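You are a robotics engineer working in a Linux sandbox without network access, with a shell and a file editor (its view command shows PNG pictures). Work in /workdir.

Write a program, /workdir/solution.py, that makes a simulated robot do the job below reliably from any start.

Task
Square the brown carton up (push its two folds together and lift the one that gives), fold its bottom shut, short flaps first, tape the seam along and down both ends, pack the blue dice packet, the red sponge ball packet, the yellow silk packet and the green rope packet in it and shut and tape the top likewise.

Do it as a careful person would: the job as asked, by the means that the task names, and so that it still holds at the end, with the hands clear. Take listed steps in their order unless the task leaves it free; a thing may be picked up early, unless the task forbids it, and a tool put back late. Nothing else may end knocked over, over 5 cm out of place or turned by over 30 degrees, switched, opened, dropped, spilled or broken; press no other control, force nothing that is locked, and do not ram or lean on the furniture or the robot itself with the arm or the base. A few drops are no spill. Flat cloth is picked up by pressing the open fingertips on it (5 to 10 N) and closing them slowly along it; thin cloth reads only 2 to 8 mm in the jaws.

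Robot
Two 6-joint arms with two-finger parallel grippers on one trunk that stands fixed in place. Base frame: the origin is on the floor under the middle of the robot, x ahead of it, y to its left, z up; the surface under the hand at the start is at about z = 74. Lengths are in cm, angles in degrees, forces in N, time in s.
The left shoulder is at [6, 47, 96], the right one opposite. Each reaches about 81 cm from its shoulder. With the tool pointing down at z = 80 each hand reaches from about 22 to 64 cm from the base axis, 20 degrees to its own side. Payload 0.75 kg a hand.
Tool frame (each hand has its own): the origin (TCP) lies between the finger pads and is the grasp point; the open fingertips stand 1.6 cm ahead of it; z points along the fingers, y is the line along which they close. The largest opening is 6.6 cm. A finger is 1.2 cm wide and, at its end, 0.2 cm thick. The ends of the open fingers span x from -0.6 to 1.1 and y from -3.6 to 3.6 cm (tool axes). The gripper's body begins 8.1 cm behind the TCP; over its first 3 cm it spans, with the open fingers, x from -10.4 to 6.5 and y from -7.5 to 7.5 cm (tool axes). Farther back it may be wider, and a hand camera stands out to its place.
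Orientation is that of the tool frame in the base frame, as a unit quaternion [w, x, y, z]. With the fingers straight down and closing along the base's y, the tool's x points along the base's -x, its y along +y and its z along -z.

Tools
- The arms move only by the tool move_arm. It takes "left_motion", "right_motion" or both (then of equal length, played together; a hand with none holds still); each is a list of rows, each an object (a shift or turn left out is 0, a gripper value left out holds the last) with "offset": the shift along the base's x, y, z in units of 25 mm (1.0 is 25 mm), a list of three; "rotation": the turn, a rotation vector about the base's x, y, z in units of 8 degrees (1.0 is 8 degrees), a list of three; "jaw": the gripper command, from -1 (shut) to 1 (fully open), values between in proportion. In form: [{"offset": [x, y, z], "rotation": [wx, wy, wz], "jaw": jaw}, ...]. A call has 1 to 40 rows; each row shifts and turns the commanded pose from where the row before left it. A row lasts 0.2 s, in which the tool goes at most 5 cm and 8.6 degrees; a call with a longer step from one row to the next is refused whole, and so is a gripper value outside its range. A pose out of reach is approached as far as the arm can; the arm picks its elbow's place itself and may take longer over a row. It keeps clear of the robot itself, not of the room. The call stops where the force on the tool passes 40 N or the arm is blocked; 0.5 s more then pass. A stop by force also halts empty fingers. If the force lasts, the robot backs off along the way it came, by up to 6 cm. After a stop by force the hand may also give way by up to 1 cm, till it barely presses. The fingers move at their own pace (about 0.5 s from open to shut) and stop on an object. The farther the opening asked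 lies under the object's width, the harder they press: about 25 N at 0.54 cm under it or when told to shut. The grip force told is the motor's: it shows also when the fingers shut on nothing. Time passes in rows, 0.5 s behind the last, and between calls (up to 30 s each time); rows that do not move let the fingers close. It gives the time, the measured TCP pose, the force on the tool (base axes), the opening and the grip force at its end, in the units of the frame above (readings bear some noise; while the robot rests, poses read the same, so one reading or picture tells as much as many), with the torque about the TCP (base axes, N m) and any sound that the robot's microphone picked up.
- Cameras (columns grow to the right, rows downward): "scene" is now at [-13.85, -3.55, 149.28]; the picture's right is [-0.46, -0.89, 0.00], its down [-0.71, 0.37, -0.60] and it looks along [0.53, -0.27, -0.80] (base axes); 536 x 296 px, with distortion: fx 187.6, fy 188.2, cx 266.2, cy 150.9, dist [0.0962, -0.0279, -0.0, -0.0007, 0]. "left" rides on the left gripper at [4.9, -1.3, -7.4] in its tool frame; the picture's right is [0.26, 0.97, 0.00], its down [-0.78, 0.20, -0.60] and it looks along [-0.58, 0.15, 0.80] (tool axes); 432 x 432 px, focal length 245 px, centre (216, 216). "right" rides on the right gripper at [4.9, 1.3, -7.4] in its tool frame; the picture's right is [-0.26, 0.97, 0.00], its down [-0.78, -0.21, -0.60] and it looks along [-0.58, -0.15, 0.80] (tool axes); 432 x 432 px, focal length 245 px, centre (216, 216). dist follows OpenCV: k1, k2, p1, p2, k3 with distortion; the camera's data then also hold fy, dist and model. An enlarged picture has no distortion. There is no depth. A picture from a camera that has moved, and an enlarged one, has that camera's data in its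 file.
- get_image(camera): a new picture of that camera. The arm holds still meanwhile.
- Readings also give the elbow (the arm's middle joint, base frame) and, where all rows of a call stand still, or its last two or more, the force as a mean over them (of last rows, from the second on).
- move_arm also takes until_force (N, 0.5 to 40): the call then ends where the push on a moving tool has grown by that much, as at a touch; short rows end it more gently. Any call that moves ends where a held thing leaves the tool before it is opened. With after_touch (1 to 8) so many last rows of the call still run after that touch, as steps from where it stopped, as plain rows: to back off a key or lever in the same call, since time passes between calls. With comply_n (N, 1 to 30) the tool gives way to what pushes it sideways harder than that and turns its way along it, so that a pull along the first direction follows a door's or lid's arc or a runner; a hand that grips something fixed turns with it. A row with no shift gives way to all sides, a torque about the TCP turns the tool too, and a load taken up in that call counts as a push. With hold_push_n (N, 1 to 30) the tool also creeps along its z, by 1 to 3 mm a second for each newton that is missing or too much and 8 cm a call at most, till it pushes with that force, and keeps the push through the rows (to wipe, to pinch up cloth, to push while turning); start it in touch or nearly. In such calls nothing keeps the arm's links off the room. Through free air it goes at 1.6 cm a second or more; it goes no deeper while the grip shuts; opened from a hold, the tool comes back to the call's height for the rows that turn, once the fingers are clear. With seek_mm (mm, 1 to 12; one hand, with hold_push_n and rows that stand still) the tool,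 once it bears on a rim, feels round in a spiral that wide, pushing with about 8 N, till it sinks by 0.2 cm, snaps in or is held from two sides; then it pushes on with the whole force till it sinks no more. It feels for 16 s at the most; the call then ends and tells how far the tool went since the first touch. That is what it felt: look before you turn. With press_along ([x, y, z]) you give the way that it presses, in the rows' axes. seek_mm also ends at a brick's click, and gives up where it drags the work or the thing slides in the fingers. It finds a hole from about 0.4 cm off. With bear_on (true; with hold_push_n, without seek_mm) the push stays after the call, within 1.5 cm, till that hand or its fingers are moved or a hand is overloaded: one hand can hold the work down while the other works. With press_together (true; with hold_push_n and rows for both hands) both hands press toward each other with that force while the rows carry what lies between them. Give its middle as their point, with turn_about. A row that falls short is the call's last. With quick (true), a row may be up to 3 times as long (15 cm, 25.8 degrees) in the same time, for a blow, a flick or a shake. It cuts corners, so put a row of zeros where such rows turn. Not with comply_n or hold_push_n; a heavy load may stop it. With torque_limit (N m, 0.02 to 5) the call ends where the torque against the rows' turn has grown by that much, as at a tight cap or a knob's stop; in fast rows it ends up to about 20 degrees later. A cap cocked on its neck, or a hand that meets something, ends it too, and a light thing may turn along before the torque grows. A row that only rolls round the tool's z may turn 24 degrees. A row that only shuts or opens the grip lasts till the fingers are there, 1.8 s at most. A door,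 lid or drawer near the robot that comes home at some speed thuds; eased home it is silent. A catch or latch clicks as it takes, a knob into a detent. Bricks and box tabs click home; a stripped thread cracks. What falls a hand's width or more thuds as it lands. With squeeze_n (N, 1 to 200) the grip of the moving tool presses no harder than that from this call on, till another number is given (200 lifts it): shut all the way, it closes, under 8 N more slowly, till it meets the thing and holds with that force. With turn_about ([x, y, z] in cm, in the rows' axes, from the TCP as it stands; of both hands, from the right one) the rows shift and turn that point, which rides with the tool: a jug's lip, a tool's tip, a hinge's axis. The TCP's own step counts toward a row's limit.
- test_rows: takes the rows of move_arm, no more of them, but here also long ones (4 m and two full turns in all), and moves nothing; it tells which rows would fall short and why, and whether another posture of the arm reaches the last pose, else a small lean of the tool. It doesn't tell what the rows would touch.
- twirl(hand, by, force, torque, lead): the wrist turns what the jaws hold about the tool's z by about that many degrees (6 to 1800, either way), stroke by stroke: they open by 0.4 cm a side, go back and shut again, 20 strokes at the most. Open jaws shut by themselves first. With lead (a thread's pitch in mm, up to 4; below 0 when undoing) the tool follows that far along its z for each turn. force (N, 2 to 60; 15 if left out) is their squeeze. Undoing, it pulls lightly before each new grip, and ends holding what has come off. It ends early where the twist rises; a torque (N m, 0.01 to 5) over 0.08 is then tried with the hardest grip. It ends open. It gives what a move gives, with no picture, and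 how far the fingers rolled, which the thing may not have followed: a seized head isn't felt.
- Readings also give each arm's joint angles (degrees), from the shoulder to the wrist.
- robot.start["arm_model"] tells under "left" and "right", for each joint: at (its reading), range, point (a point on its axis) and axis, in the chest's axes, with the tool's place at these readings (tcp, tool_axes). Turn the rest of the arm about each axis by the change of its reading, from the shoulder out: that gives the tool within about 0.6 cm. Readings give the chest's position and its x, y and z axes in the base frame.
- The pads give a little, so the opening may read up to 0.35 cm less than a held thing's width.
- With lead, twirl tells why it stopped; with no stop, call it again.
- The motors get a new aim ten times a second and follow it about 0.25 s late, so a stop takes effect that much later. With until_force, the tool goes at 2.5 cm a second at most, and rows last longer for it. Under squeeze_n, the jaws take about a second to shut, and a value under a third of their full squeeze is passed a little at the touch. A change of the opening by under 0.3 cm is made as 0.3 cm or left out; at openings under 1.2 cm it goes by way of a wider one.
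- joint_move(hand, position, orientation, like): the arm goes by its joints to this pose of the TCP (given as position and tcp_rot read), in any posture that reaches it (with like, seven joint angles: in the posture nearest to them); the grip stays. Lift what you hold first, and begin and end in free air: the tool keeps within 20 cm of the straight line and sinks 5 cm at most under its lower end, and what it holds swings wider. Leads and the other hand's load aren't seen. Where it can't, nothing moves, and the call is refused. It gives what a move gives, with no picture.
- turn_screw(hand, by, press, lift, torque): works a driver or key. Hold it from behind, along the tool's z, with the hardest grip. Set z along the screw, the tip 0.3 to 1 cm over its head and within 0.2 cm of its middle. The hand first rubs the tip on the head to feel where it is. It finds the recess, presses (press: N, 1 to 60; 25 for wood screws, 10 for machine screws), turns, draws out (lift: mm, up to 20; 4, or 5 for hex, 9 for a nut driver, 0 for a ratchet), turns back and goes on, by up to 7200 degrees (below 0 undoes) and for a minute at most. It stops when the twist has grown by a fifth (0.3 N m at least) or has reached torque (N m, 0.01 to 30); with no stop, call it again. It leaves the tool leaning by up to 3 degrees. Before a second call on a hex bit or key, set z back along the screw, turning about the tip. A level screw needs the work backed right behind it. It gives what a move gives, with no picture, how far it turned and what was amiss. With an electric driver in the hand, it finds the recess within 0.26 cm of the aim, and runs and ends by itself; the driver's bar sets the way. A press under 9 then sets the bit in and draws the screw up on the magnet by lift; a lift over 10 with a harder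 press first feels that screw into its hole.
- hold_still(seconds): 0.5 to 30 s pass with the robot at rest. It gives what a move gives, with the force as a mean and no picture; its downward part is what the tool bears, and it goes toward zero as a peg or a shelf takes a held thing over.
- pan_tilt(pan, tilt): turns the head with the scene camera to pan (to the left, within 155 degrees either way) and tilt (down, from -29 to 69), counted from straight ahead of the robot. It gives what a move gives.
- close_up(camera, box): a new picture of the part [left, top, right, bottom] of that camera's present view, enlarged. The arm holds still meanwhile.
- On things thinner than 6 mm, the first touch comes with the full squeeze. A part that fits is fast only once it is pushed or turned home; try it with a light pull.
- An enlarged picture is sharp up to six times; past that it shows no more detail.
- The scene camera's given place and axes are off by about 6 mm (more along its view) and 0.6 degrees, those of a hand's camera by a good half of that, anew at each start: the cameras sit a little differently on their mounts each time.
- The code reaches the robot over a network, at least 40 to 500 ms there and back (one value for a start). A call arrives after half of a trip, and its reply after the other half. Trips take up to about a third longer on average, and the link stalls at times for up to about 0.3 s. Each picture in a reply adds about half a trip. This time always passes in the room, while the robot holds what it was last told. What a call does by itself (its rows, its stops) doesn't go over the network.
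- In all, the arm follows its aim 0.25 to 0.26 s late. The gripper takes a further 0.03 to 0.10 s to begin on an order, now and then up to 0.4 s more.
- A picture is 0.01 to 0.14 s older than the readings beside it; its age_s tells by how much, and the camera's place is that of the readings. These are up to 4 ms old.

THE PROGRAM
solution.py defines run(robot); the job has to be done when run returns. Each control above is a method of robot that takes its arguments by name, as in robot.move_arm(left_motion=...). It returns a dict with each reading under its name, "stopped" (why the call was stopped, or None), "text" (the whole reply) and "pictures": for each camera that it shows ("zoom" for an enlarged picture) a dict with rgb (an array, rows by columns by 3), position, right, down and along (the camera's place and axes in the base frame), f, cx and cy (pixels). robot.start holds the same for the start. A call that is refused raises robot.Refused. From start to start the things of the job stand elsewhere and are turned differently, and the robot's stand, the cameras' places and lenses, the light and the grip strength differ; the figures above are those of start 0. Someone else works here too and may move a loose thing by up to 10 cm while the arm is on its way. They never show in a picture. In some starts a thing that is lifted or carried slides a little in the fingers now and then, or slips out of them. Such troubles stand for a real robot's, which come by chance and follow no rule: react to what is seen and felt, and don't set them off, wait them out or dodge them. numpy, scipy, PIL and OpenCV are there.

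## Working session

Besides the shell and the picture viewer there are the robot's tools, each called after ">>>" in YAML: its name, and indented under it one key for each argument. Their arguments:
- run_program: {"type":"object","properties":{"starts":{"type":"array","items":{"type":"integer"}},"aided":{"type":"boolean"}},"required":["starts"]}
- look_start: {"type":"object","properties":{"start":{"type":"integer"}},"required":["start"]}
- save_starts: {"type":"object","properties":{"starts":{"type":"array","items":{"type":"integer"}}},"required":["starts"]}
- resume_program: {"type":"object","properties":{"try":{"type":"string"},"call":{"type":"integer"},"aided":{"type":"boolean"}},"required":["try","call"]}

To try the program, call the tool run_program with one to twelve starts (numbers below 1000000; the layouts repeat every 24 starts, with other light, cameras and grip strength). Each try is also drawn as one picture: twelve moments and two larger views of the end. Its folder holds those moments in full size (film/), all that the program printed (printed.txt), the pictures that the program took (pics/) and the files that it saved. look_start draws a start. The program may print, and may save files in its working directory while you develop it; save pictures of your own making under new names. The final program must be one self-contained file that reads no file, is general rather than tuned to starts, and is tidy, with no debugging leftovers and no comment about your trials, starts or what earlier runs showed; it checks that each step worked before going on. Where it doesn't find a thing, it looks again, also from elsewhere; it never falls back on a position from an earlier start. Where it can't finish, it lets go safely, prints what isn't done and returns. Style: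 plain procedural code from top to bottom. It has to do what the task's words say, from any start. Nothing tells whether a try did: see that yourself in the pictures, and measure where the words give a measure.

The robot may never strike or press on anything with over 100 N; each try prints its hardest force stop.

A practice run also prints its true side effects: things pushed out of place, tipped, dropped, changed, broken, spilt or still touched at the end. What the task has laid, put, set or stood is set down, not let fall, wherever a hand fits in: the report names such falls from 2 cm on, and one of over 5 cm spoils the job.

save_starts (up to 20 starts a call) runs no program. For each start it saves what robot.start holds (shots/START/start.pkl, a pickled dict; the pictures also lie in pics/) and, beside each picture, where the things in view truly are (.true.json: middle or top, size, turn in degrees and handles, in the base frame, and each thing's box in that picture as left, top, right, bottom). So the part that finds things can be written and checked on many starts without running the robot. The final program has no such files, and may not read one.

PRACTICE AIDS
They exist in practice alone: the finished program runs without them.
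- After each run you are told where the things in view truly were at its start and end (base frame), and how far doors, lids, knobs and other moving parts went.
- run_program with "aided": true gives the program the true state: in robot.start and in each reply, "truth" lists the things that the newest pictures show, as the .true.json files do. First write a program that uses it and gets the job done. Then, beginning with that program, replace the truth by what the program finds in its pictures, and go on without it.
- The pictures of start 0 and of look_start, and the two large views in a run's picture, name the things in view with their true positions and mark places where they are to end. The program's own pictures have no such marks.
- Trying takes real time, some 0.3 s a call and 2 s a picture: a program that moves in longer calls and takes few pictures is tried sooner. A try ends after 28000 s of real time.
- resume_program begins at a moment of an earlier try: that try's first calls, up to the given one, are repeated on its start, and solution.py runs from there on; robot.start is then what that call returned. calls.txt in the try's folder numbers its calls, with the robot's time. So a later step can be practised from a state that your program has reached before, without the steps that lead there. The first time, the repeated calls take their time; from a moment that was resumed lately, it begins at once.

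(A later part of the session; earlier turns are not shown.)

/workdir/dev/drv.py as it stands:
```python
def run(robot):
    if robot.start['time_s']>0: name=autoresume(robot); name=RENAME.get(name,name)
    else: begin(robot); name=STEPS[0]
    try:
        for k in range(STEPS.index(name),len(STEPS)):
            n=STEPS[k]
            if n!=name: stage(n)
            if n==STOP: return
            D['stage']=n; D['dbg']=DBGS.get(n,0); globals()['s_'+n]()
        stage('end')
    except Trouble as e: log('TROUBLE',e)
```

>>> resume_program:
  try: "125_start3"
  call: 770
  aided: true

```text
start 3: the program ran to its end; ended at 1393 s after 123 calls; force stops 0; side effects: post carton back top is still touched; post carton front top is still touched; picture: runs/137_start3/film.png
truly, at the start (base frame, cm): blue dice packet middle [56.9, 20.3, 76.0], turned 105.0 degrees; brown carton inside top [38.8, -12.0, 81.8], turned -89.0 degrees; red sponge ball packet middle [51.8, 13.5, 76.5], turned 100.0 degrees; yellow silk packet middle [44.3, 17.0, 75.8], turned 104.0 degrees; green rope packet middle [39.1, 11.8, 76.3], turned 99.0 degrees; brown carton front bottom flap middle [34.3, -12.0, 74.2], turned to 0.0 degrees (shut 90.0, open 0.0); brown carton back bottom flap middle [34.5, -27.0, 75.1], turned to 0.0 degrees (shut 90.0, open 0.0); brown carton left bottom flap middle [34.7, -8.5, 74.8], turned to 0.0 degrees (shut 90.0, open 0.0); brown carton back wall middle [43.4, -26.9, 75.1], turned to 178.0 degrees (shut 90.0, open 0.0); brown carton left wall middle [43.2, -8.4, 74.8], turned to 2.0 degrees (shut 90.0, open 0.0); brown carton front top flap middle [52.1, -11.8, 74.2], turned to 0.0 degrees (shut 90.0, open 0.0); brown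 carton back top flap middle [52.3, -26.8, 75.1], turned to 0.0 degrees (shut 90.0, open 0.0); brown carton left top flap middle [51.7, -8.3, 74.8], turned to 0.0 degrees (shut 90.0, open 0.0); red tape gun middle [51.4, -48.3, 76.9], turned 29.0 degrees; stock tray middle [48.2, 15.8, 74.6], turned 102.0 degrees; carton leaflet middle [80.4, -12.4, 87.3], turned -91.0 degrees
truly, at the end (base frame, cm): brown carton middle [42.6, -24.7, 79.2], turned 170.0 degrees; yellow silk packet middle [48.7, -14.5, 75.9], turned 170.0 degrees; brown carton right top flap middle [36.5, -15.7, 83.8], turned to 91.0 degrees (shut 90.0, open 0.0); brown carton back top flap middle [44.3, -13.3, 84.3], turned to 90.4 degrees (shut 90.0, open 0.0); brown carton front top flap middle [43.2, -20.9, 84.3], turned to 90.4 degrees (shut 90.0, open 0.0); brown carton right wall middle [32.8, -15.1, 79.2], turned to 88.8 degrees (shut 90.0, open 0.0); brown carton back wall middle [45.0, -9.5, 79.2], turned to 91.2 degrees (shut 90.0, open 0.0); brown carton left top flap middle [51.0, -18.5, 83.8], turned to 91.6 degrees (shut 90.0, open 0.0); brown carton left bottom flap middle [51.0, -18.5, 74.5], turned to 89.7 degrees (shut 90.0, open 0.0); brown carton left wall middle [54.8, -19.1, 79.2], turned to 88.8 degrees (shut 90.0, open 0.0); stock tray middle [48.2, 15.8, 74.6], turned 102.0 degrees; red tape gun middle [51.6, -47.9, 76.9], turned 28.0 degrees; carton leaflet middle [80.4, -12.4, 87.3], turned -91.0 degrees
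truly, parts that move: brown carton front bottom flap turns from 90 (shut) to 0 (open) degrees: 0 at the start, -1.9 to 90.8 on the way, 90 at the end; brown carton back bottom flap turns from 90 (shut) to 0 (open) degrees: 0 at the start, -11.2 to 90.8 on the way, 90 at the end; brown carton left bottom flap turns from 90 (shut) to 0 (open) degrees: 0 at the start, 0 to 165.3 on the way, 89.7 at the end; brown carton back wall turns from 90 (shut) to 0 (open) degrees: 178 at the start, 45 to 178 on the way, 91.2 at the end; brown carton left wall turns from 90 (shut) to 0 (open) degrees: 2 at the start, 2 to 135 on the way, 88.8 at the end; brown carton front top flap turns from 90 (shut) to 0 (open) degrees: 0 at the start, -19.5 to 90.4 on the way, 90.4 at the end; brown carton back top flap turns from 90 (shut) to 0 (open) degrees: 0 at the start, -98.5 to 90.4 on the way, 90.4 at the end; brown carton left top flap turns from 90 (shut) to 0 (open) degrees: 0 at the start, -0.1 to 146.6 on the way, 91.6 at the end
```

```bash
cd /workdir; grep -v " A " runs/137_start3/log.txt | sed 's/  */ /g' | cut -c1-150
```

```text
[770] 125_start3 long2 0.06
[777] l[46.4 -0.5 86. ] F[ 1 -1 4] bbf=90 btf=-51 fbf=90 ftf=-19 ltf=89 lw=89 rtf=81 rw=89 [41.3, -24.0, 79.2] 170.0 90
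[779] l[45.4 -6.1 83.4] F[-8 10 4] bbf=90 btf=-43 ftf=-19 lbf=90 ltf=89 lw=89 rbf=90 rtf=81 rw=89 [41.3, -24.1, 79.2] 170.0 90
[781] l[45.1 -7.6 83.3] F[-8 11 4] bbf=90 btf=-37 ftf=-20 lbf=90 ltf=89 lw=89 rbf=90 rtf=81 rw=89 [41.3, -24.4, 79.2] 170.0 90
[783] l[45.1 -8.5 83.4] F[-9 11 3] bbf=90 btf=-36 ftf=-20 lbf=90 ltf=89 lw=89 rbf=90 rtf=81 rw=89 [41.3, -25.3, 79.2] 170.0 90
[783] (-0.6, -0.8) t=1321.6 | l p[44.9 -7.5 84.7] e[ 0. 0.7 -1.3] a1.4 F[-9.3 11.1 3.2] g0.0 | r p[ 40.3 -33.6 90.7] e[-0.3 0.3 0. ] a0.9 F[ 0.3 -0.4 
[786] r[ 40.5 -31.2 89.4] F[-1 -1 3] bbf=90 btf=-36 ftf=-20 lbf=90 ltf=89 lw=89 rbf=90 rtf=81 rw=89 [41.3, -25.4, 79.2] 170.0 90
[788] r[ 40.6 -30.1 89.3] F[-9 -2 2] bbf=90 btf=-36 ftf=-20 lbf=90 ltf=89 lw=89 rbf=90 rtf=81 rw=89 [41.3, -25.4, 79.2] 170.0 90
[790] r[ 41.2 -29. 89.4] F[-10 -2 1] bbf=90 btf=-36 ftf=-20 lbf=90 ltf=89 lw=89 rbf=90 rtf=81 rw=89 [41.3, -25.4, 79.2] 170.0 90
[792] r[ 41.6 -28.1 89.4] F[-10 -2 0] bbf=90 btf=-35 ftf=-19 lbf=90 ltf=89 lw=89 rbf=90 rtf=81 rw=89 [41.3, -25.3, 79.3] 170.0 90
[794] r[ 41.8 -26.9 89.3] F[-10 -6 2] bbf=90 btf=-32 ftf=-13 lbf=90 ltf=89 lw=89 rbf=90 rtf=81 rw=89 [42.0, -24.9, 79.3] 172.0 90
[796] r[ 42.1 -25.8 89.5] F[-10 -6 2] bbf=90 btf=-28 ftf=-7 lbf=90 ltf=89 lw=89 rbf=90 rtf=81 rw=89 [42.8, -24.4, 79.3] 175.0 90
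[798] r[ 42.4 -24.3 89.7] F[-10 -7 2] bbf=90 btf=-26 ftf=6 lbf=90 ltf=89 lw=89 rbf=90 rtf=81 rw=89 [43.0, -24.2, 79.3] 175.0 90
[800] r[ 42.4 -23.5 89.5] F[-10 -6 2] bbf=90 btf=-26 ftf=15 lbf=90 ltf=89 lw=89 rbf=90 rtf=81 rw=89 [43.0, -24.2, 79.3] 175.0 90
[802] r[ 42.7 -22.7 89.5] F[-9 -7 3] bbf=90 btf=-26 ftf=22 lbf=90 ltf=89 lw=89 rbf=90 rtf=81 rw=89 [43.0, -24.2, 79.3] 175.0 90
[804] r[ 42.8 -22.2 89.5] F[-11 -9 6] bbf=90 btf=-26 ftf=24 lbf=90 ltf=89 lw=89 rbf=90 rtf=81 rw=89 [43.0, -23.9, 79.3] 174.0 90
[806] r[ 43.1 -21.5 89.3] F[ -9 -10 7] bbf=90 btf=-25 ftf=28 lbf=90 ltf=89 lw=89 rbf=90 rtf=82 rw=89 [43.2, -23.6, 79.3] 174.0 90
[808] r[ 43.2 -20.4 88.6] F[-5 -7 7] bbf=90 btf=-25 fbf=90 ftf=41 lbf=90 ltf=89 lw=89 rbf=90 rtf=85 [43.2, -23.6, 79.3] 174.0 90
[810] r[ 43.3 -19.8 87.9] F[-3 -6 8] bbf=90 btf=-26 fbf=90 ftf=52 lbf=90 ltf=89 lw=89 rtf=86 rw=89 [43.2, -23.6, 79.2] 174.0 90
[812] r[ 43.3 -19.2 87. ] F[ 4 -2 10] bbf=90 btf=-26 fbf=90 ftf=65 lbf=90 ltf=89 lw=89 rtf=88 rw=89 [43.2, -23.6, 79.2] 174.0 90
[814] r[ 43. -19.1 85.6] F[6 0 9] bbf=90 btf=-26 fbf=90 ftf=82 ltf=89 lw=89 rbf=90 rtf=89 rw=89 [43.0, -23.8, 79.2] 174.0 90
[816] r[ 42.7 -19. 85. ] F[ 2 1 12] bbf=90 btf=-26 fbf=90 ftf=90 ltf=90 lw=89 rbf=90 rtf=90 rw=89 [42.9, -23.9, 79.2] 174.0 90
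[818] r[ 42.9 -19.2 84.9] F[-2 1 18] bbf=90 btf=-26 fbf=90 ftf=90 ltf=90 lw=89 rbf=90 rtf=90 rw=89 [42.9, -23.9, 79.2] 174.0 90
[818] (4.5, -0.3) t=1340.0 | l p[45.4 -7.3 84.7] e[ 0.5 0.9 -1.3] a1.4 F[-2.7 4.9 2.7] g0.0 | r p[ 42.7 -20.1 86.3] e[0.4 0.6 1.5] a1.6 F[-1.9 0.6 17.
[821] l[44.9 -6.2 81.6] F[ 12 -11 -8] bbf=90 btf=-40 fbf=90 ftf=90 ltf=90 lw=89 rbf=90 rtf=90 rw=89 [42.9, -23.9, 79.2] 174.0 90
[823] l[46.6 -0.6 85.7] F[ 10 -10 -7] bbf=90 btf=-40 fbf=90 ftf=90 ltf=90 lw=89 rbf=90 rtf=90 rw=89 [42.9, -23.9, 79.2] 174.0 90
[825] l[46.3 -0.5 88.7] F[ 1 -2 -8] bbf=90 btf=-40 fbf=90 ftf=90 ltf=90 lw=89 rbf=90 rtf=90 rw=89 [42.9, -23.9, 79.2] 174.0 90
[827] l[46.5 -0.6 89.1] F[ 2 -2 -7] bbf=90 btf=-40 fbf=90 ftf=90 ltf=90 lw=89 rbf=90 rtf=90 rw=89 [42.9, -23.9, 79.2] 174.0 90
[829] l[46.4 -2. 90.6] F[-6 5 -1] bbf=90 btf=-40 fbf=90 ftf=90 ltf=90 lw=89 rbf=90 rtf=90 rw=89 [42.9, -23.9, 79.2] 174.0 90
[831] l[46.1 -3.3 90.6] F[-10 9 2] bbf=90 btf=-40 fbf=90 ftf=90 ltf=90 lw=89 rbf=90 rtf=90 rw=89 [42.9, -23.9, 79.2] 174.0 90
[833] l[46.2 -4.2 90.4] F[-11 13 6] bbf=90 btf=-37 fbf=90 ftf=90 ltf=90 lw=89 rbf=90 rtf=90 rw=89 [42.9, -23.9, 79.2] 174.0 90
[835] l[46.8 -4.9 90.5] F[-10 15 9] bbf=90 btf=-35 fbf=90 ftf=90 ltf=90 lw=89 rbf=90 rtf=90 rw=89 [42.8, -24.3, 79.2] 172.0 90
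[837] l[47.3 -5.7 90.6] F[-7 16 13] bbf=90 btf=-32 fbf=90 ftf=90 ltf=90 lw=89 rbf=90 rtf=90 rw=89 [42.6, -24.7, 79.2] 170.0 90
[839] l[46.9 -7.5 91.5] F[-2 12 18] bbf=90 btf=-17 fbf=90 ftf=90 ltf=90 lw=89 rbf=90 rtf=90 rw=89 [42.6, -24.7, 79.2] 170.0 90
[841] l[43.8 -9.5 87.2] F[3 3 5] bbf=90 btf=10 fbf=90 ftf=90 ltf=90 lw=89 rbf=90 rtf=90 rw=89 [42.6, -24.7, 79.2] 170.0 90
[843] l[ 43.8 -10.3 88.2] F[-8 14 2] bbf=90 btf=18 fbf=90 ftf=90 ltf=90 lw=89 rbf=90 rtf=90 rw=89 [42.6, -24.7, 79.2] 170.0 90
[845] l[ 44. -11.1 89.1] F[-10 14 2] bbf=90 btf=23 fbf=90 ftf=90 ltf=90 lw=89 rbf=90 rtf=90 rw=89 [42.6, -24.7, 79.2] 170.0 90
[847] l[ 44. -11.7 88.9] F[-11 16 2] bbf=90 btf=29 fbf=90 ftf=90 ltf=90 lw=89 rbf=90 rtf=90 rw=89 [42.6, -24.7, 79.2] 170.0 90
[849] l[ 44.1 -12.4 88.9] F[-11 17 2] bbf=90 btf=35 fbf=90 ftf=90 ltf=90 lw=89 rbf=90 rtf=90 rw=89 [42.6, -24.7, 79.2] 170.0 90
[851] l[ 44.1 -13.1 88.5] F[-12 17 3] bbf=90 btf=44 fbf=90 ftf=90 ltf=90 lw=89 rbf=90 rtf=90 rw=89 [42.6, -24.7, 79.2] 170.0 90
[853] l[ 44.1 -13.4 88.2] F[-8 13 7] bbf=90 btf=49 fbf=90 ftf=90 ltf=90 lw=89 rbf=90 rtf=90 rw=89 [42.6, -24.7, 79.2] 170.0 90
[855] l[ 44. -14.1 87.2] F[-7 11 8] bbf=90 btf=63 fbf=90 ftf=90 ltf=90 lw=89 rbf=90 rtf=90 rw=89 [42.6, -24.7, 79.2] 170.0 90
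[857] l[ 43.9 -14.3 86.5] F[0 0 9] bbf=90 btf=73 fbf=90 ftf=90 ltf=90 lw=89 rbf=90 rtf=90 rw=89 [42.6, -24.7, 79.2] 170.0 90
[859] l[ 43.8 -14.1 85.1] F[ 2 -2 9] bbf=90 btf=90 fbf=90 ftf=90 ltf=90 lw=89 rbf=90 rtf=90 rw=89 [42.6, -24.7, 79.2] 170.0 90
[861] l[ 44.1 -14.1 85.1] F[ 4 -5 11] bbf=90 btf=90 fbf=90 ftf=90 ltf=90 lw=89 rbf=90 rtf=90 rw=89 [42.6, -24.7, 79.2] 170.0 90
[861] (4.5, -0.3) t=1366.4 | l p[ 43.8 -13. 86.3] e[ 0.2 -0.3 1.3] a1.6 F[ 4.3 -4.7 11.4] g0.0 | r p[ 42.7 -20.1 86.2] e[0.4 0.6 1.5] a1.6 F[-1.2 0.4 
[864] l[ 44.1 -12.2 86.1] F[ 10 -12 -1] bbf=90 btf=67 fbf=90 ftf=90 ltf=90 lw=89 rbf=90 rtf=90 rw=89 [42.6, -24.7, 79.2] 170.0 90
[866] l[ 44. -11.7 88.2] F[ 2 -2 -7] bbf=90 btf=45 fbf=90 ftf=90 ltf=90 lw=89 rbf=90 rtf=90 rw=89 [42.6, -24.7, 79.2] 170.0 90
[869] l[ 38.4 -15.6 90.4] F[ 4 -7 2] bbf=90 btf=45 fbf=90 ftf=90 ltf=90 lw=89 rbf=90 rtf=90 rw=89 [42.6, -24.7, 79.2] 170.0 90
[871] l[ 38.3 -15.7 90.4] F[-6 16 0] bbf=90 btf=45 fbf=90 ftf=90 ltf=90 lw=89 rbf=90 rtf=90 rw=89 [42.6, -24.7, 79.2] 170.0 90
[873] l[ 38.2 -15.9 89.9] F[-6 14 3] bbf=90 btf=46 fbf=90 ftf=90 ltf=90 lw=89 rbf=90 rtf=90 rw=89 [42.6, -24.7, 79.2] 170.0 90
[875] l[ 38.4 -16.2 89.4] F[ 1 -2 5] bbf=90 btf=51 fbf=90 ftf=90 ltf=90 lw=89 rbf=90 rtf=90 rw=89 [42.6, -24.7, 79.2] 170.0 90
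[877] l[ 38.3 -16.1 88.3] F[ 0 -2 5] bbf=90 btf=58 fbf=90 ftf=90 ltf=90 lw=89 rbf=90 rtf=90 rw=89 [42.6, -24.7, 79.2] 170.0 90
[879] l[ 38.3 -16.1 87.3] F[ 1 -1 7] bbf=90 btf=66 fbf=90 ftf=90 ltf=90 lw=89 rbf=90 rtf=90 rw=89 [42.6, -24.7, 79.2] 170.0 90
[881] l[ 38.3 -16.1 86.3] F[ 0 -1 7] bbf=90 btf=76 fbf=90 ftf=90 ltf=90 lw=89 rbf=90 rtf=90 rw=89 [42.6, -24.7, 79.2] 170.0 90
[883] l[ 38.3 -16.1 85.2] F[-2 2 7] bbf=90 btf=87 fbf=90 ftf=90 ltf=90 lw=89 rbf=90 rtf=90 rw=89 [42.6, -24.7, 79.2] 170.0 90
[885] l[ 38.9 -17. 85. ] F[-3 6 20] bbf=90 btf=90 fbf=90 ftf=90 ltf=91 lw=89 rbf=90 rtf=91 rw=89 [42.6, -24.7, 79.2] 170.0 90
[885] held t=1384.7 | l p[ 38.4 -16.1 86.2] e[ 0.6 -0.9 -0.4] a4.1 F[-3.4 5.5 20.1] g6.55 | r p[ 42.7 -20.2 86.2] e[0.4 0.6 1.4] a1.6 F[-0.6 0. 16.2] 
[888] r[ 41.9 -20.7 86.3] F[ 8 4 -7] bbf=90 btf=90 fbf=90 ftf=90 ltf=92 lw=89 rbf=90 rtf=91 rw=89 [42.6, -24.7, 79.2] 170.0 90
[890] r[ 40.9 -28.4 92.7] F[11 1 -3] bbf=90 btf=90 fbf=90 ftf=90 lbf=90 ltf=92 rbf=90 rtf=91 rw=89 [42.6, -24.7, 79.2] 170.0 90
[892] r[ 40.6 -28.6 101.1] F[ 0 0 -8] bbf=90 btf=90 fbf=90 ftf=90 lbf=90 ltf=92 rbf=90 rtf=91 rw=89 [42.6, -24.7, 79.2] 170.0 90
```

```bash
cd /workdir && wc -l src/*.py && cat go.sh && cat src/10_base.py
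```

```text
  366 src/10_base.py
  207 src/20_see.py
  130 src/25_seebox.py
  111 src/30_calibrate.py
  225 src/50_flat.py
  318 src/60_box.py
  341 src/70_tape.py
  152 src/80_pack.py
   53 src/90_run.py
 1903 total
#!/bin/bash
# usage: go.sh STOP "dict(stage=level)"
cd /workdir; (cat dev/f4.py; echo "STOP='$1'; DBGS=${2:-{\}}; RENAME={'end':'${3:-end}'}"; cat dev/drv.py) > dev/_cur.py; ./mk.sh dev/_cur.py
from contextlib import suppress

import cv2
import numpy as np
from scipy import ndimage
from scipy.optimize import least_squares
from scipy.spatial.transform import Rotation

# Lengths are in cm and angles in degrees, in the base frame.
TABLE = 74.0
HANDS = ('left', 'right')
SIDE = {'left': 1, 'right': -1}
Z = np.array([0.0, 0.0, 1.0])
FLAT = np.array([1.0, 1.0, 0.0])
TIPS = np.array([0.35, 0.0, 1.6])

# What is known about this run: readings, aims, calibration and where things are.
S = {}


class Trouble(Exception):
    """A step that did not work and that trying again did not mend."""


# ---------------------------------------------------------------- geometry

def vec(*a):
    return np.array(a, float)


def sind(a):
    return np.sin(np.radians(a))


def cosd(a):
    return np.cos(np.radians(a))


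def norm(v):
    return float(np.linalg.norm(v))


def unit(v):
    return np.asarray(v, float) / norm(v)


def wrap(a, period=360, middle=0):
    return (a - middle + period / 2) % period - period / 2 + middle


def heading(a):
    return vec(cosd(a), sind(a), 0)


def bearing(v):
    return float(np.degrees(np.arctan2(v[1], v[0])))


def level(p, z):
    return vec(p[0], p[1], z)


def turned(v):
    """The matrix of a rotation vector."""
    return Rotation.from_rotvec(np.radians(v)).as_matrix()


def rot(axis, a):
    return turned(unit(axis) * a)


def rotvec(R):
    return np.degrees(Rotation.from_matrix(R).as_rotvec())


def tilted(d, tilt, roll=0):
    """Tool axes with the fingers leaning from straight down toward the level direction d."""
    y = np.cross(Z, d)
    z = d * sind(tilt) - Z * cosd(tilt)
    return np.column_stack([np.cross(y, z), y, z]) @ rot(Z, roll)


def pointing(z, x):
    """Tool axes with the fingers along z and the tool's x as near to x as can be."""
    x = unit(x - z * (x @ z))
    return np.column_stack([x, np.cross(z, x), z])


def finger_back(s):
    """The point s cm up the fingers' edge on the side of the camera's mount, in tool axes."""
    return vec(-0.14 - 0.35 * s, 0, 1.6 - 0.94 * s)


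def finger_front(s):
    """The same on the side of the hand's camera."""
    return vec(0.85 + 0.19 * s, 0, 1.6 - 0.98 * s)


def tool_at(place, R, point=TIPS):
    """The pose that puts a point of the tool, by default the fingertips, at a place."""
    return place - R @ np.asarray(point, float), R


# ---------------------------------------------------------------- the arms

def shoulder(h):
    return vec(6, 47 * SIDE[h], 96)


def forward(h, q):
    """The tool's pose at six joint angles."""
    y = vec(0, 1, 0)
    upper = turned(Z * q[0]) @ turned(y * q[1])
    fore = upper @ turned(y * q[2])
    R = fore @ turned(Z * q[3]) @ turned(y * q[4]) @ turned(Z * q[5])
    return shoulder(h) + upper @ vec(5.96, 0, 30) + fore[:, 2] * 30 + R[:, 2] * 19.97, R


def stretch(h, p, R):
    """How far the wrist lies from the shoulder; the arm is straight at about 60."""
    return norm(p - R[:, 2] * 19.97 - shoulder(h))


def inverse(h, p, R):
    """The joint angles for a pose, with the wrist bent the way it is now."""
    w = p - R[:, 2] * 19.97 - shoulder(h)
    upper, fore, crook = np.hypot(5.96, 30), 30.0, np.arctan2(5.96, 30)
    d = min(norm(w), upper + fore - 1e-6)
    q0 = np.arctan2(w[1], w[0])
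    q1 = np.arctan2(np.hypot(w[0], w[1]), w[2]) - crook
    q1 -= np.arccos((upper ** 2 + d * d - fore ** 2) / (2 * upper * d))
    q2 = np.arccos((d * d - upper ** 2 - fore ** 2) / (2 * upper * fore)) + crook
    M = Rotation.from_euler('ZY', [q0, q1 + q2]).as_matrix().T @ R
    q = np.degrees([q0, q1, q2, np.arctan2(M[1, 2], M[0, 2]),
                    np.arccos(np.clip(M[2, 2], -1, 1)), np.arctan2(M[2, 1], -M[2, 0])])
    if S['reply'][h + '_joint angles'][5] < 0:
        q[3:] = wrap(q[3] + 180), -q[4], wrap(q[5] + 180)
    return q


def corrected(h, p, R, sign):
    """Takes a pose as read to the true one (sign 1) or back (sign -1)."""
    q = inverse(h, p, R)
    p0, R0 = forward(h, q)
    p1, R1 = forward(h, q + sign * S['offsets'][h])
    return p + p1 - p0, R1 @ R0.T @ R


def strain(h, p, R):
    """Above 0 where a pose comes close to the end of the arm's reach or of a joint."""
    q, d = inverse(h, p, R), stretch(h, p, R)
    return max(d - 57, 25 - d, (q[1] - 64) / 2.5, (abs(q[3]) - 160) / 3, (q[4] - 115) / 3, (abs(q[5]) - 165) / 3)


def easiest(h, options, poses):
    """The first option whose poses lie well within a hand's reach, or else the one nearest to that."""
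    return min(options, key=lambda option: max(0, *[strain(h, *w[:2]) for w in poses(option)]))


def in_reach(h, p, R):
    out = p - R[:, 2] * 19.97 - shoulder(h)
    return p - unit(out) * max(0, norm(out) - 59.5), R


def call(name, **args):
    reply = getattr(S['robot'], name)(**args)
    if 'left_position' in reply:
        S['reply'] = reply
    return reply


def reading(h):
    w, x, y, z = S['reply'][h + '_tcp_rot']
    return np.array(S['reply'][h + '_position'], float), Rotation.from_quat([x, y, z, w]).as_matrix()


def pose(h):
    return corrected(h, *reading(h), 1)


def aim(h):
    return corrected(h, *S['aim'][h], 1)


def gap(h):
    return S['reply'][h + '_finger_gap']


def force(h):
    return vec(*S['reply'][h + '_wrist_force'])


def heard(sound):
    return any(line.startswith('heard') and sound in line for line in S['reply']['text'].splitlines())


def move(left=None, right=None, step=3.0, turn=7.0, still=0, **options):
    """Runs each hand through its waypoints (place, axes[, opening]). False if it was stopped."""
    ways = {h: [w] if isinstance(w, tuple) else list(w) for h, w in zip(HANDS, (left, right)) if w}
    rows = {h: [] for h in ways}
    at = {h: S['aim'][h] for h in ways}
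    for k in range(max(map(len, ways.values()))):
        points = {h: w[min(k, len(w) - 1)] for h, w in ways.items()}
        to = {h: in_reach(h, *corrected(h, w[0], w[1], -1)) for h, w in points.items()}
        legs = {h: (to[h][0] - at[h][0], rotvec(to[h][1] @ at[h][1].T)) for h in ways}
        n = int(np.ceil(max(max(norm(d) / step, norm(w) / turn, 0.5) for d, w in legs.values())))
        for h, (d, w) in legs.items():
            row = {'offset': (d / n / 2.5).tolist(), 'rotation': (w / n / 8).tolist()}
            if len(points[h]) > 2:
                row['jaw'] = float(np.clip(points[h][2] / 3.3 - 1, -1, 1))
            rows[h] += [row] * n
        at = to
    rows = {h: r + [{'offset': [0, 0, 0]}] * still for h, r in rows.items()}
    for first in range(0, len(rows[next(iter(rows))]), 40):
        reply = call('move_arm', **{h + '_motion': r[first:first + 40] for h, r in rows.items()}, **options)
        short = [h for h in ways if reply['stopped'] or h + ' hand out of reach' in reply['text']]
        if short:
            break
    for h in ways:
        S['aim'][h] = reading(h) if h in short else at[h]
    if 'hold_push_n' in options:
        S['crept'] |= set(ways)
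    return not short


def shift(left=None, right=None, **options):
    shifts = {h: d for h, d in zip(HANDS, (left, right)) if d is not None}
    return move(**{h: (aim(h)[0] + d, aim(h)[1]) for h, d in shifts.items()}, **options)


def jaws(h, opening, still=3, **options):
    return move(**{h: aim(h) + (opening,)}, still=still, **options)


def between(h, a, b, t):
    """The pose part of the way from a to b, with the wrist's roll kept inside its range."""
    p = a[0] + (b[0] - a[0]) * t
    axis = np.cross(a[1][:, 2], b[1][:, 2])
    angle = np.degrees(np.arctan2(norm(axis), a[1][:, 2] @ b[1][:, 2]))
    R = rot(axis, angle * t) @ a[1] if angle > 0.01 else a[1]
    roll = inverse(h, *a[:2])[5] * (1 - t) + inverse(h, *b[:2])[5] * t
    return p, R @ rot(Z, roll - inverse(h, p, R)[5])


def travel(left=None, right=None, step=4.0, turn=8.0, **options):
    """Like move, for long ways through free air."""
    ways = {}
    for h, way in zip(HANDS, (left, right)):
        if way:
            ways[h], a = [], aim(h)
            for b in [way] if isinstance(way, tuple) else way:
                ways[h] += [between(h, a, b, t) + b[2:] for t in np.linspace(0, 1, 7)[1:]]
                a = b
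    return move(**ways, step=step, turn=turn, **options)


def follow(left=None, right=None, point=(0, 0, 0), mask=1, gain=0.7, cap=4.0, lagging=False, **options):
    """Takes waypoints one call at a time, and adds to each what a point of the tool has lagged so far."""
    ways = {h: w for h, w in zip(HANDS, (left, right)) if w}
    lag = {h: (aim(h)[0] - pose(h)[0]) * lagging for h in ways}
    for points in zip(*ways.values()):
        if not move(**{h: (w[0] + lag[h],) + w[1:] for h, w in zip(ways, points)}, **options):
            return False
        for h, w in zip(ways, points):
            p, R = pose(h)
            lag[h] = lag[h] + gain * mask * (w[0] - p + (w[1] - R) @ point)
            lag[h] *= min(1, cap / max(norm(lag[h]), 1e-6))
    return True


def come_down(height=4.0, point=(0, 0, 0), **goals):
    """Lowers hands onto their poses from above, all in one direction so that friction stays the same."""
    ways = {h: [(g[0] + Z * height * k,) + g[1:] for k in (1, 0.5, 0.15, 0)] for h, g in goals.items()}
    return follow(**ways, point=point, gain=0.8, step=1.2, still=1)


def raised(goal, height):
    return (goal[0] + Z * height,) + goal[1:]


def relax(*hands):
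    """Takes the push out of hands that bear on something."""
    move(**{h: pose(h) for h in hands}, step=1)


def bear_down(h, push):
    """Has a hand that rests on something press it down, and keep pressing while the other one works."""
    move(**{h: aim(h)}, hold_push_n=push, press_along=[0, 0, -1], bear_on=True, still=20)


def let_up(h):
    shift(**{h: Z * 7}, step=1)
    reset_aim(h)


def touch_down(h, depth, push):
    """Lowers a hand till it meets something. Friction can stop it early, so it has to stop twice in one place."""
    goal, last = raised(aim(h), -depth), None
    for _ in range(7):
        if move(**{h: goal}, step=0.4, until_force=push):
            return False
        if last is not None and norm(pose(h)[0] - last) < 0.15:
            break
        last = pose(h)[0]
    return True


def parked(h):
    return vec(27, 50 * SIDE[h], 104), tilted(heading(0), 0), 6.6


def reset_aim(h):
    """Sets a hand's aim anew in free air, as pressing with a set force shifts it by an unknown way."""
    if h in S['crept']:
        p, R = S['aim'][h]
        x, y, z, w = Rotation.from_matrix(R).as_quat().tolist()
        with suppress(S['robot'].Refused):
            call('joint_move', hand=h, position=p.tolist(), orientation=[w, x, y, z],
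                 like=list(S['reply'][h + '_joint angles']))
            S['crept'].remove(h)


def park(*hands):
    """Takes empty hands up and out of the camera's view."""
    up = {h: Z * (103 - pose(h)[0][2]) for h in hands if pose(h)[0][2] < 100}
    if up:
        shift(**up)
    if hands:
        travel(**{h: parked(h) for h in hands})
    for h in hands:
        reset_aim(h)


# ---------------------------------------------------------------- the cameras

def camera(picture, error):
    """A scene picture's camera with its error of place and turn taken out."""
    axes = np.column_stack([picture['right'], picture['down'], picture['along']])
    return dict(picture, place=picture['position'] + error[:3], axes=turned(error[3:]) @ axes)


def project(cam, points):
    d = (np.asarray(points, float) - cam['place']) @ cam['axes']
    xy = d[..., :2] / d[..., 2:]
    if 'dist' in cam:
        r2 = (xy ** 2).sum(-1, keepdims=True)
        xy = xy * (1 + cam['dist'][0] * r2 + cam['dist'][1] * r2 ** 2)
    return xy * vec(cam['f'], cam.get('fy', cam['f'])) + vec(cam['cx'], cam['cy'])


def look_at(place, half):
    """An enlarged scene picture that shows about half cm above and below a place."""
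    cam = camera(S['scene'], S['lens'])
    rows, columns = cam['rgb'].shape[:2]
    r = half * cam['f'] / norm(place - cam['place']) * vec(columns / rows, 1)
    middle = np.clip(project(cam, place), r, vec(columns, rows) - r)
    box = [int(round(v)) for v in (*(middle - r), *(middle + r))]
    return camera(call('close_up', camera='scene', box=box)['pictures']['zoom'], S['lens'])


def hand_view(h):
    """A picture from a hand's camera, placed by where that hand truly is."""
    picture = call('get_image', camera=h)['pictures'][h]
    (p, R), (q, Q) = reading(h), pose(h)
    axes = np.column_stack([picture['right'], picture['down'], picture['along']])
    return dict(picture, place=q + Q @ R.T @ (picture['position'] - p), axes=Q @ R.T @ axes)
```

```bash
cd /workdir && cat src/60_box.py
```

```text
# ---------------------------------------------------------------- handling the box

# Headings of the box's length: across the robot for the short flaps and for packing, away from it for the rest.
ACROSS, AWAY = -86.0, -10.0
BOX_HALF = vec(11.4, 7.8)


def box_axes():
    """The middle of the box's rim, the direction of its length and the one across it."""
    u = heading(S['box']['yaw'])
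    return S['box']['rim'], u, np.cross(Z, u)


def upright():
    return S['box']['rim'][2] < RIM_UPRIGHT + 3


def work_place(yaw):
    """Where the box stands clear of the tray and as near as can be to the middle of both hands' reach."""
    def cost(p):
        faults = [2.5 - clearance(S['tray'], p, yaw, BOX_HALF),
                  S['edge'] - outline(p, yaw, (-11.4, 11.4), (-7.8, 7.8))[:, 0].min()]
        return np.maximum(faults, 0).sum() + 0.05 * norm(p - vec(41, -16, 0))

    return min((vec(x, y, 0) for x in np.arange(39, 44, 0.5) for y in np.arange(-26, -15, 0.5)), key=cost)


def room_by_box(p, R, half, flaps):
    """How far a hand stays clear of the box, with flaps that stand so high."""
    body = p + block((-10.4, -2, 6.5), (-7.5, 0, 7.5), (-8.1, -11)) @ R.T
    low = np.vstack([body[body[:, 2] < S['box']['rim'][2] + flaps], p + block((0,), (-5, 5), (-4,)) @ R.T])
    return clearance(low, S['box']['rim'], S['box']['yaw'], half)


def raise_tube():
    """Takes the lying tube by its upper bottom flap and stands it on its top flaps."""
    middle, u, w = box_axes()
    middle, goal = level(middle, TABLE + 7.85), work_place(ACROSS)

    def hold(angle, along, lift=2.5):
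        t = angle / 90
        B = rot(Z, wrap(ACROSS - S['box']['yaw']) * t ** 3) @ rot(-u, angle)
        place = middle + (goal - middle) * vec(t, t ** 3, 0)
        place[2] = TABLE + 12.45 * sind(angle) + 7.85 * cosd(angle) + lift * min(1, 2 * t)
        return place + B @ (u * along - w * 10.8 + Z * 7.65), B @ rot(-u, max(0, 22 - angle)) @ pointing(w, u)

    along = min(np.arange(-6, 3.1), key=lambda k: abs(k) / 4 + max(0, *[strain('right', *hold(a, k)) + 1 for a in (0, 90)]))
    p, R = hold(0, along)
    travel(right=[(p + Z * 18 - w * 3, hold(60, along)[1], 6.6), (p - w * 5.5 + Z * 4, R)])
    follow(right=[(p - w * k + Z * k * 0.37, R) for k in (5, 4, 2, 0)], step=1, still=1)
    jaws('right', 0, 5)
    move(right=[hold(a, along) for a in range(10, 91, 10)], step=1.5, turn=5)
    DBG('up')
    follow(right=[hold(90, along, lift) for lift in (2.5, 2.5, 1.3, 0.2)], mask=FLAT, step=0.6, still=1)
    DBG('down')
    jaws('right', 4)
    shift(right=Z * 6)
    park('right')
    return dict(S['box'], rim=level(goal, RIM_UPSIDE_DOWN), yaw=ACROSS, lying=False)


def stand_up():
    for _ in range(3):
        S['box'] = insist('the opened carton', likeliest_box, raise_tube(), S['box'])
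        if not S['box']['lying']:
            return
    raise Trouble('the carton does not stay on its end')


def move_box(goal, goal_yaw, lift, true_up=0.0):
    """Takes the standing box by its right-hand long flap to a place and a heading, and slides that side on by true_up."""
    rim, u, w = box_axes()
    turn = wrap(goal_yaw - S['box']['yaw'])
    flare = max(0, -S['box']['flaps'][3])
    out, up = (Z * cosd(a) - w * sind(a) for a in (flare, min(flare, 15)))
    hinge = -heading(S['box']['yaw'] + 90 - S['box']['skew']) * 7.65

    def held(t, height, side):
        B = rot(Z, turn * t)
        return rim + (goal - rim) * FLAT * t + B @ (hinge + up * 6.2) + Z * height, B @ pointing(-up, u * side)

    side = easiest('right', (-1, 1), lambda k: [held(t, 0, k) for t in np.linspace(0, 1, 7)])

    def hold(t, height):
        return held(t, height, side)

    R = hold(0, 0)[1]
    travel(right=(rim + hinge + out * 11.2 + Z * 4, R, 4.5))
    follow(right=[(rim + hinge + out * (6.2 + k), R) for k in (5, 4, 1.5, 0)], step=1, still=1)
    jaws('right', 0, 4)
    if lift:
        follow(right=[hold(t, lift) for t in (0, 0.25, 0.5, 0.75, 1, 1)] + [hold(1, lift / 2), hold(1, 0)],
               mask=FLAT, step=1, turn=5)
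        DBG('carried')
    if true_up:
        shift(right=heading(goal_yaw) * true_up + Z * 0.4, step=0.4, still=2)
        DBG('trued')
    jaws('right', 4)
    relax('right')
    shift(right=rot(Z, turn) @ out * 5 + Z * 2)
    park('right')
    S['box'].update(rim=level(goal, rim[2]), yaw=goal_yaw)
    see_box()


def place_box(yaw):
    """Brings the box to the work place at a heading, and trues it up while its walls are still loose."""
    goal = work_place(yaw)
    for _ in range(5):
        box = S['box']
        loose = not upright() and box['flaps'][0] < 45
        if norm((goal - box['rim']) * FLAT) > 2 or abs(wrap(yaw - box['yaw'])) > 6:
            move_box(goal, yaw, 0.3 if S['packed'] else 3)
        elif loose and abs(box['skew']) > 4:
            move_box(box['rim'], box['yaw'], 0, 15.3 * sind(box['skew']) + 0.5 * np.sign(box['skew']))
        else:
            return


def push_short_flaps():
    """Folds both short flaps in at once, so that the box stays put."""
    rim, u, w = box_axes()

    def at(h, tilt, angle, radius, off=0.3):
        n = SIDE[h] * heading(S['box']['yaw'] - S['box']['skew'] * np.interp(angle, (16, 48), (1, 0)))
        spot = rim - Z * 0.3 - u * SIDE[h] * 11.2 + rot(np.cross(Z, n), angle) @ (Z * radius - n * off)
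        return tool_at(spot, tilted(n, tilt), finger_front(0) if angle > 50 else finger_back(0)) + (6,)

    tilts = {h: easiest(h, range(41, 54, 2), lambda t: [at(h, t, 112, 4.2)]) for h in HANDS}
    travel(**{h: at(h, tilts[h], 0, 13, 3) for h in HANDS})
    come_down(**{h: at(h, tilts[h], 0, 5.7, 1.8) for h in HANDS})
    DBG('short', tilts)
    for angles in ((0, 8, 16), (26, 37, 48), (60, 72, 84), (98, 112)):
        follow(**{h: [at(h, tilts[h], a, np.interp(a, (0, 60, 90), (5.7, 4.6, 4.2))) for a in angles] for h in HANDS},
               point=TIPS, step=0.7, turn=3)
        DBG(angles[-1])
    shift(left=Z * 6, right=Z * 6, step=1.5)
    shift(left=Z * 6 - u * 8, right=Z * 8 + u * 5)
    park(*HANDS)
    S['box']['flaps'][:2] = 62
    see_box(0, 1)


def fold_short_flaps():
    for _ in range(3):
        place_box(ACROSS)
        push_short_flaps()
        if min(S['box']['flaps'][:2]) > 40:
            return
    raise Trouble('the short flaps do not stay folded')


def tuck(end):
    """Bends a short flap far down between the jaws, so that it springs back no higher than level."""
    rim, u, w = box_axes()
    packed = bool(S['packed'])

    def at(inside, height, jaw):
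        return tool_at(rim + u * end * (11.2 - inside) + Z * height, tilted(w, 10)) + (jaw,)

    travel(right=at(1.5, 10, 6.6))
    come_down(right=at(1.5, 3, 6.6), point=TIPS)
    follow(right=[at(1.5, z, 6.6) for z in (0, -2.5, -3.6)], point=TIPS, step=0.8)
    DBG('in')
    move(right=(aim('right')[0] + u * end * 1.2, aim('right')[1], 1), step=0.3, still=6, squeeze_n=10 if packed else 200)
    DBG('tucked')
    if packed:
        call('hold_still', seconds=20)
        DBG('held')
    move(right=(aim('right')[0] - u * end * 2.5, aim('right')[1], 6), step=0.8, still=1, squeeze_n=200)
    DBG('open')
    shift(right=Z * 14, step=1.5)
    S['box']['flaps'][0 if end > 0 else 1] = 86 if packed else 96


def tuck_short_flaps():
    for attempt in range(4):
        place_box(AWAY)
        ends = [end for end, angle in zip((1, -1), S['box']['flaps']) if angle < 70 or attempt == 0]
        if not ends:
            return
        for end in ends:
            tuck(end)
        park('right')
        see_box(0, 1)
    raise Trouble('the short flaps spring back too far')


def hold_top(along, aside, opening, push):
    """Presses the left fingertips on the folded long flaps and leaves them there."""
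    rim, u, w = box_axes()
    spot = rim + u * along + w * aside

    def at(height, tilt):
        return tool_at(spot + Z * (height + 0.2), tilted(heading(-75 if aside else -64), tilt), finger_front(0)) + (opening,)

    tilt = easiest('left', range(50, 65, 2), lambda t: [at(2, t)])
    travel(left=at(9, tilt))
    follow(left=[at(z, tilt) for z in (7, 6, 5, 4, 3, 2, 1, 0.3)], point=TIPS, gain=0.6, step=0.6)
    bear_down('left', push)
    S['box']['flaps'][:] = 90
    S['busy'].add('left')


def leave_top():
    let_up('left')
    park('left')
    S['busy'].discard('left')


def push_long_flaps():
    """Folds both long flaps in and leaves the left hand holding them down.

    The empty box would tip, so its flaps are pushed at once. The packed one would slide, so one hand stays it.
    """
    rim, u, w = box_axes()
    axes = {'left': tilted(heading(-78), 52), 'right': tilted(w, 48)}

    def at(h, inside, height):
        return tool_at(rim + u + w * SIDE[h] * (7.6 - inside) + Z * (height + 0.2), axes[h]) + (0,)

    def lead(hands, *points):
        follow(**{h: [at(h, *p) for p in points] for h in hands}, point=TIPS, gain=0.6, step=0.7)
        DBG(points[-1])

    out = -2.5 + 5 * np.tan(np.radians(min(0, *S['box']['flaps'][2:])))
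    fold = [(x, 5) for x in np.arange(out + 1.5, -0.5, 1.2)] + [
        (0, 5), (0.8, 5), (1.6, 5), (2.4, 4.9), (3.1, 4.5), (3.7, 3.8), (4.2, 3), (4.5, 2), (4.5, 1), (4.5, 0.2), (4.5, -0.3)]
    travel(**{h: at(h, out - 1.5, 11) for h in HANDS})
    come_down(**{h: at(h, out, 5) for h in HANDS}, point=TIPS)
    if upright():
        lead(['left'], (out, 2), (-2.5, -0.3), (-1.3, -0.8), (-0.6, -0.8))
        lead(['right'], *fold)
        lead(['left'], (-2.5, -0.3), (out, 2), (out, 5), (out, 5), *fold)
    else:
        lead(HANDS, *fold)
    shift(left=Z * 4 + w * 1.5, step=1)
    shift(left=Z * 4)
    hold_top(-4.5, 0, 6.6, 18)
    DBG('held')
    shift(right=Z * 4 - w, step=1)
    shift(right=Z * 6 - w * 8)
    park('right')


def fold_long_flaps():
    for _ in range(3):
        push_long_flaps()
        shut, ajar = find_box(S['box']), find_box(dict(S['box'], flaps=vec(90, 90, 50, 50)), (2, 3))
        box = ajar if not shut or ajar and ajar['fit'] > shut['fit'] + 0.05 else shut
        if box and min(box['flaps'][2:]) > 80:
            S['box'] = box
            return
        leave_top()
        S['box']['flaps'][2:] = 50
        see_box(0, 1, 2, 3)
    raise Trouble('the long flaps do not lie flat')


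def turn_over():
    """Lifts the box between the open fingertips of both hands and turns it the right way up."""
    rim, u, w = box_axes()
    middle = level(rim, TABLE + 10.8)
    lag = {h: np.zeros(3) for h in HANDS}
    twist = {h: np.eye(3) for h in HANDS}

    def at(h, roll, tilt, height, off=0.0):
        return tool_at(middle + Z * height + w * SIDE[h] * (7.85 + off), tilted(-w * SIDE[h], tilt, roll * SIDE[h])) + (6.6,)

    def carry(*points):
        """Both hands have to stay on one axis and square to the walls, or the box slips."""
        for point in points:
            goals = {h: at(h, *point) for h in HANDS}
            move(**{h: (g[0] + lag[h], twist[h] @ g[1]) for h, g in goals.items()}, step=1, turn=6, still=1,
                 hold_push_n=9, press_together=True)
            for h, g in goals.items():
                p, R = pose(h)
                miss = g[0] - p
                lag[h] = np.clip(lag[h] + 0.7 * (miss - w * (miss @ w)), -5, 5)
                twist[h] = turned(0.6 * rotvec(g[1] @ R.T)) @ twist[h]
            DBG_FLIP(point, goals)
        DBG(points[-1])

    travel(**{h: at(h, 180, 55, 17, 5) for h in HANDS})
    come_down(8, **{h: at(h, 180, 55, 0, 1.8) for h in HANDS}, point=TIPS)
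    shift(left=-w * 2.3, right=w * 2.3, step=0.5, still=2)
    lag.update({h: aim(h)[0] - at(h, 180, 55, 0)[0] for h in HANDS})
    carry(*[(180, 55, 0)] * 3)
    carry((180, 64, 2.5), (180, 74, 5), (180, 83, 7.5), (180, 90, 9), (180, 90, 9))
    carry(*[(roll, 90, 9) for roll in range(200, 361, 20)])
    carry((0, 83, 6), (0, 74, 2), (0, 64, -1), (0, 56, -2.5), (0, 54, -3.8))
    shift(left=w * 5, right=-w * 5, step=0.7)
    shift(left=w * 3 + Z * 16, right=Z * 16 - w * 3, step=2)
    park(*HANDS)
    S['box'].update(rim=level(rim, RIM_UPRIGHT), flaps=np.zeros(4), skew=0.0, strip=False)
    see_box()


def spread_long_flaps():
    """Bends both long flaps outward at once, to let a hand into the box."""
    rim, u, w = box_axes()
    axes = {'left': tilted(heading(-80), 40), 'right': tilted(w, 42)}

    def at(h, angle, above=0.1):
        edge = rim + w * SIDE[h] * (7.65 + 7.4 * sind(angle)) + Z * (7.4 * cosd(angle) + above)
        return tool_at(edge, axes[h], finger_front(3)) + (0,)

    travel(**{h: at(h, -8, 6) for h in HANDS})
    come_down(3, **{h: at(h, -8, 0.7) for h in HANDS}, point=TIPS)
    follow(**{h: [at(h, a) for a in np.linspace(0, 58, 8)] for h in HANDS}, gain=0.6, step=0.7)
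    DBG('spread')
    relax(*HANDS)
    shift(left=Z * 7, right=Z * 7, step=1.5)
    park(*HANDS)
    S['box']['flaps'][2:] = -33
    see_box(2, 3)
```

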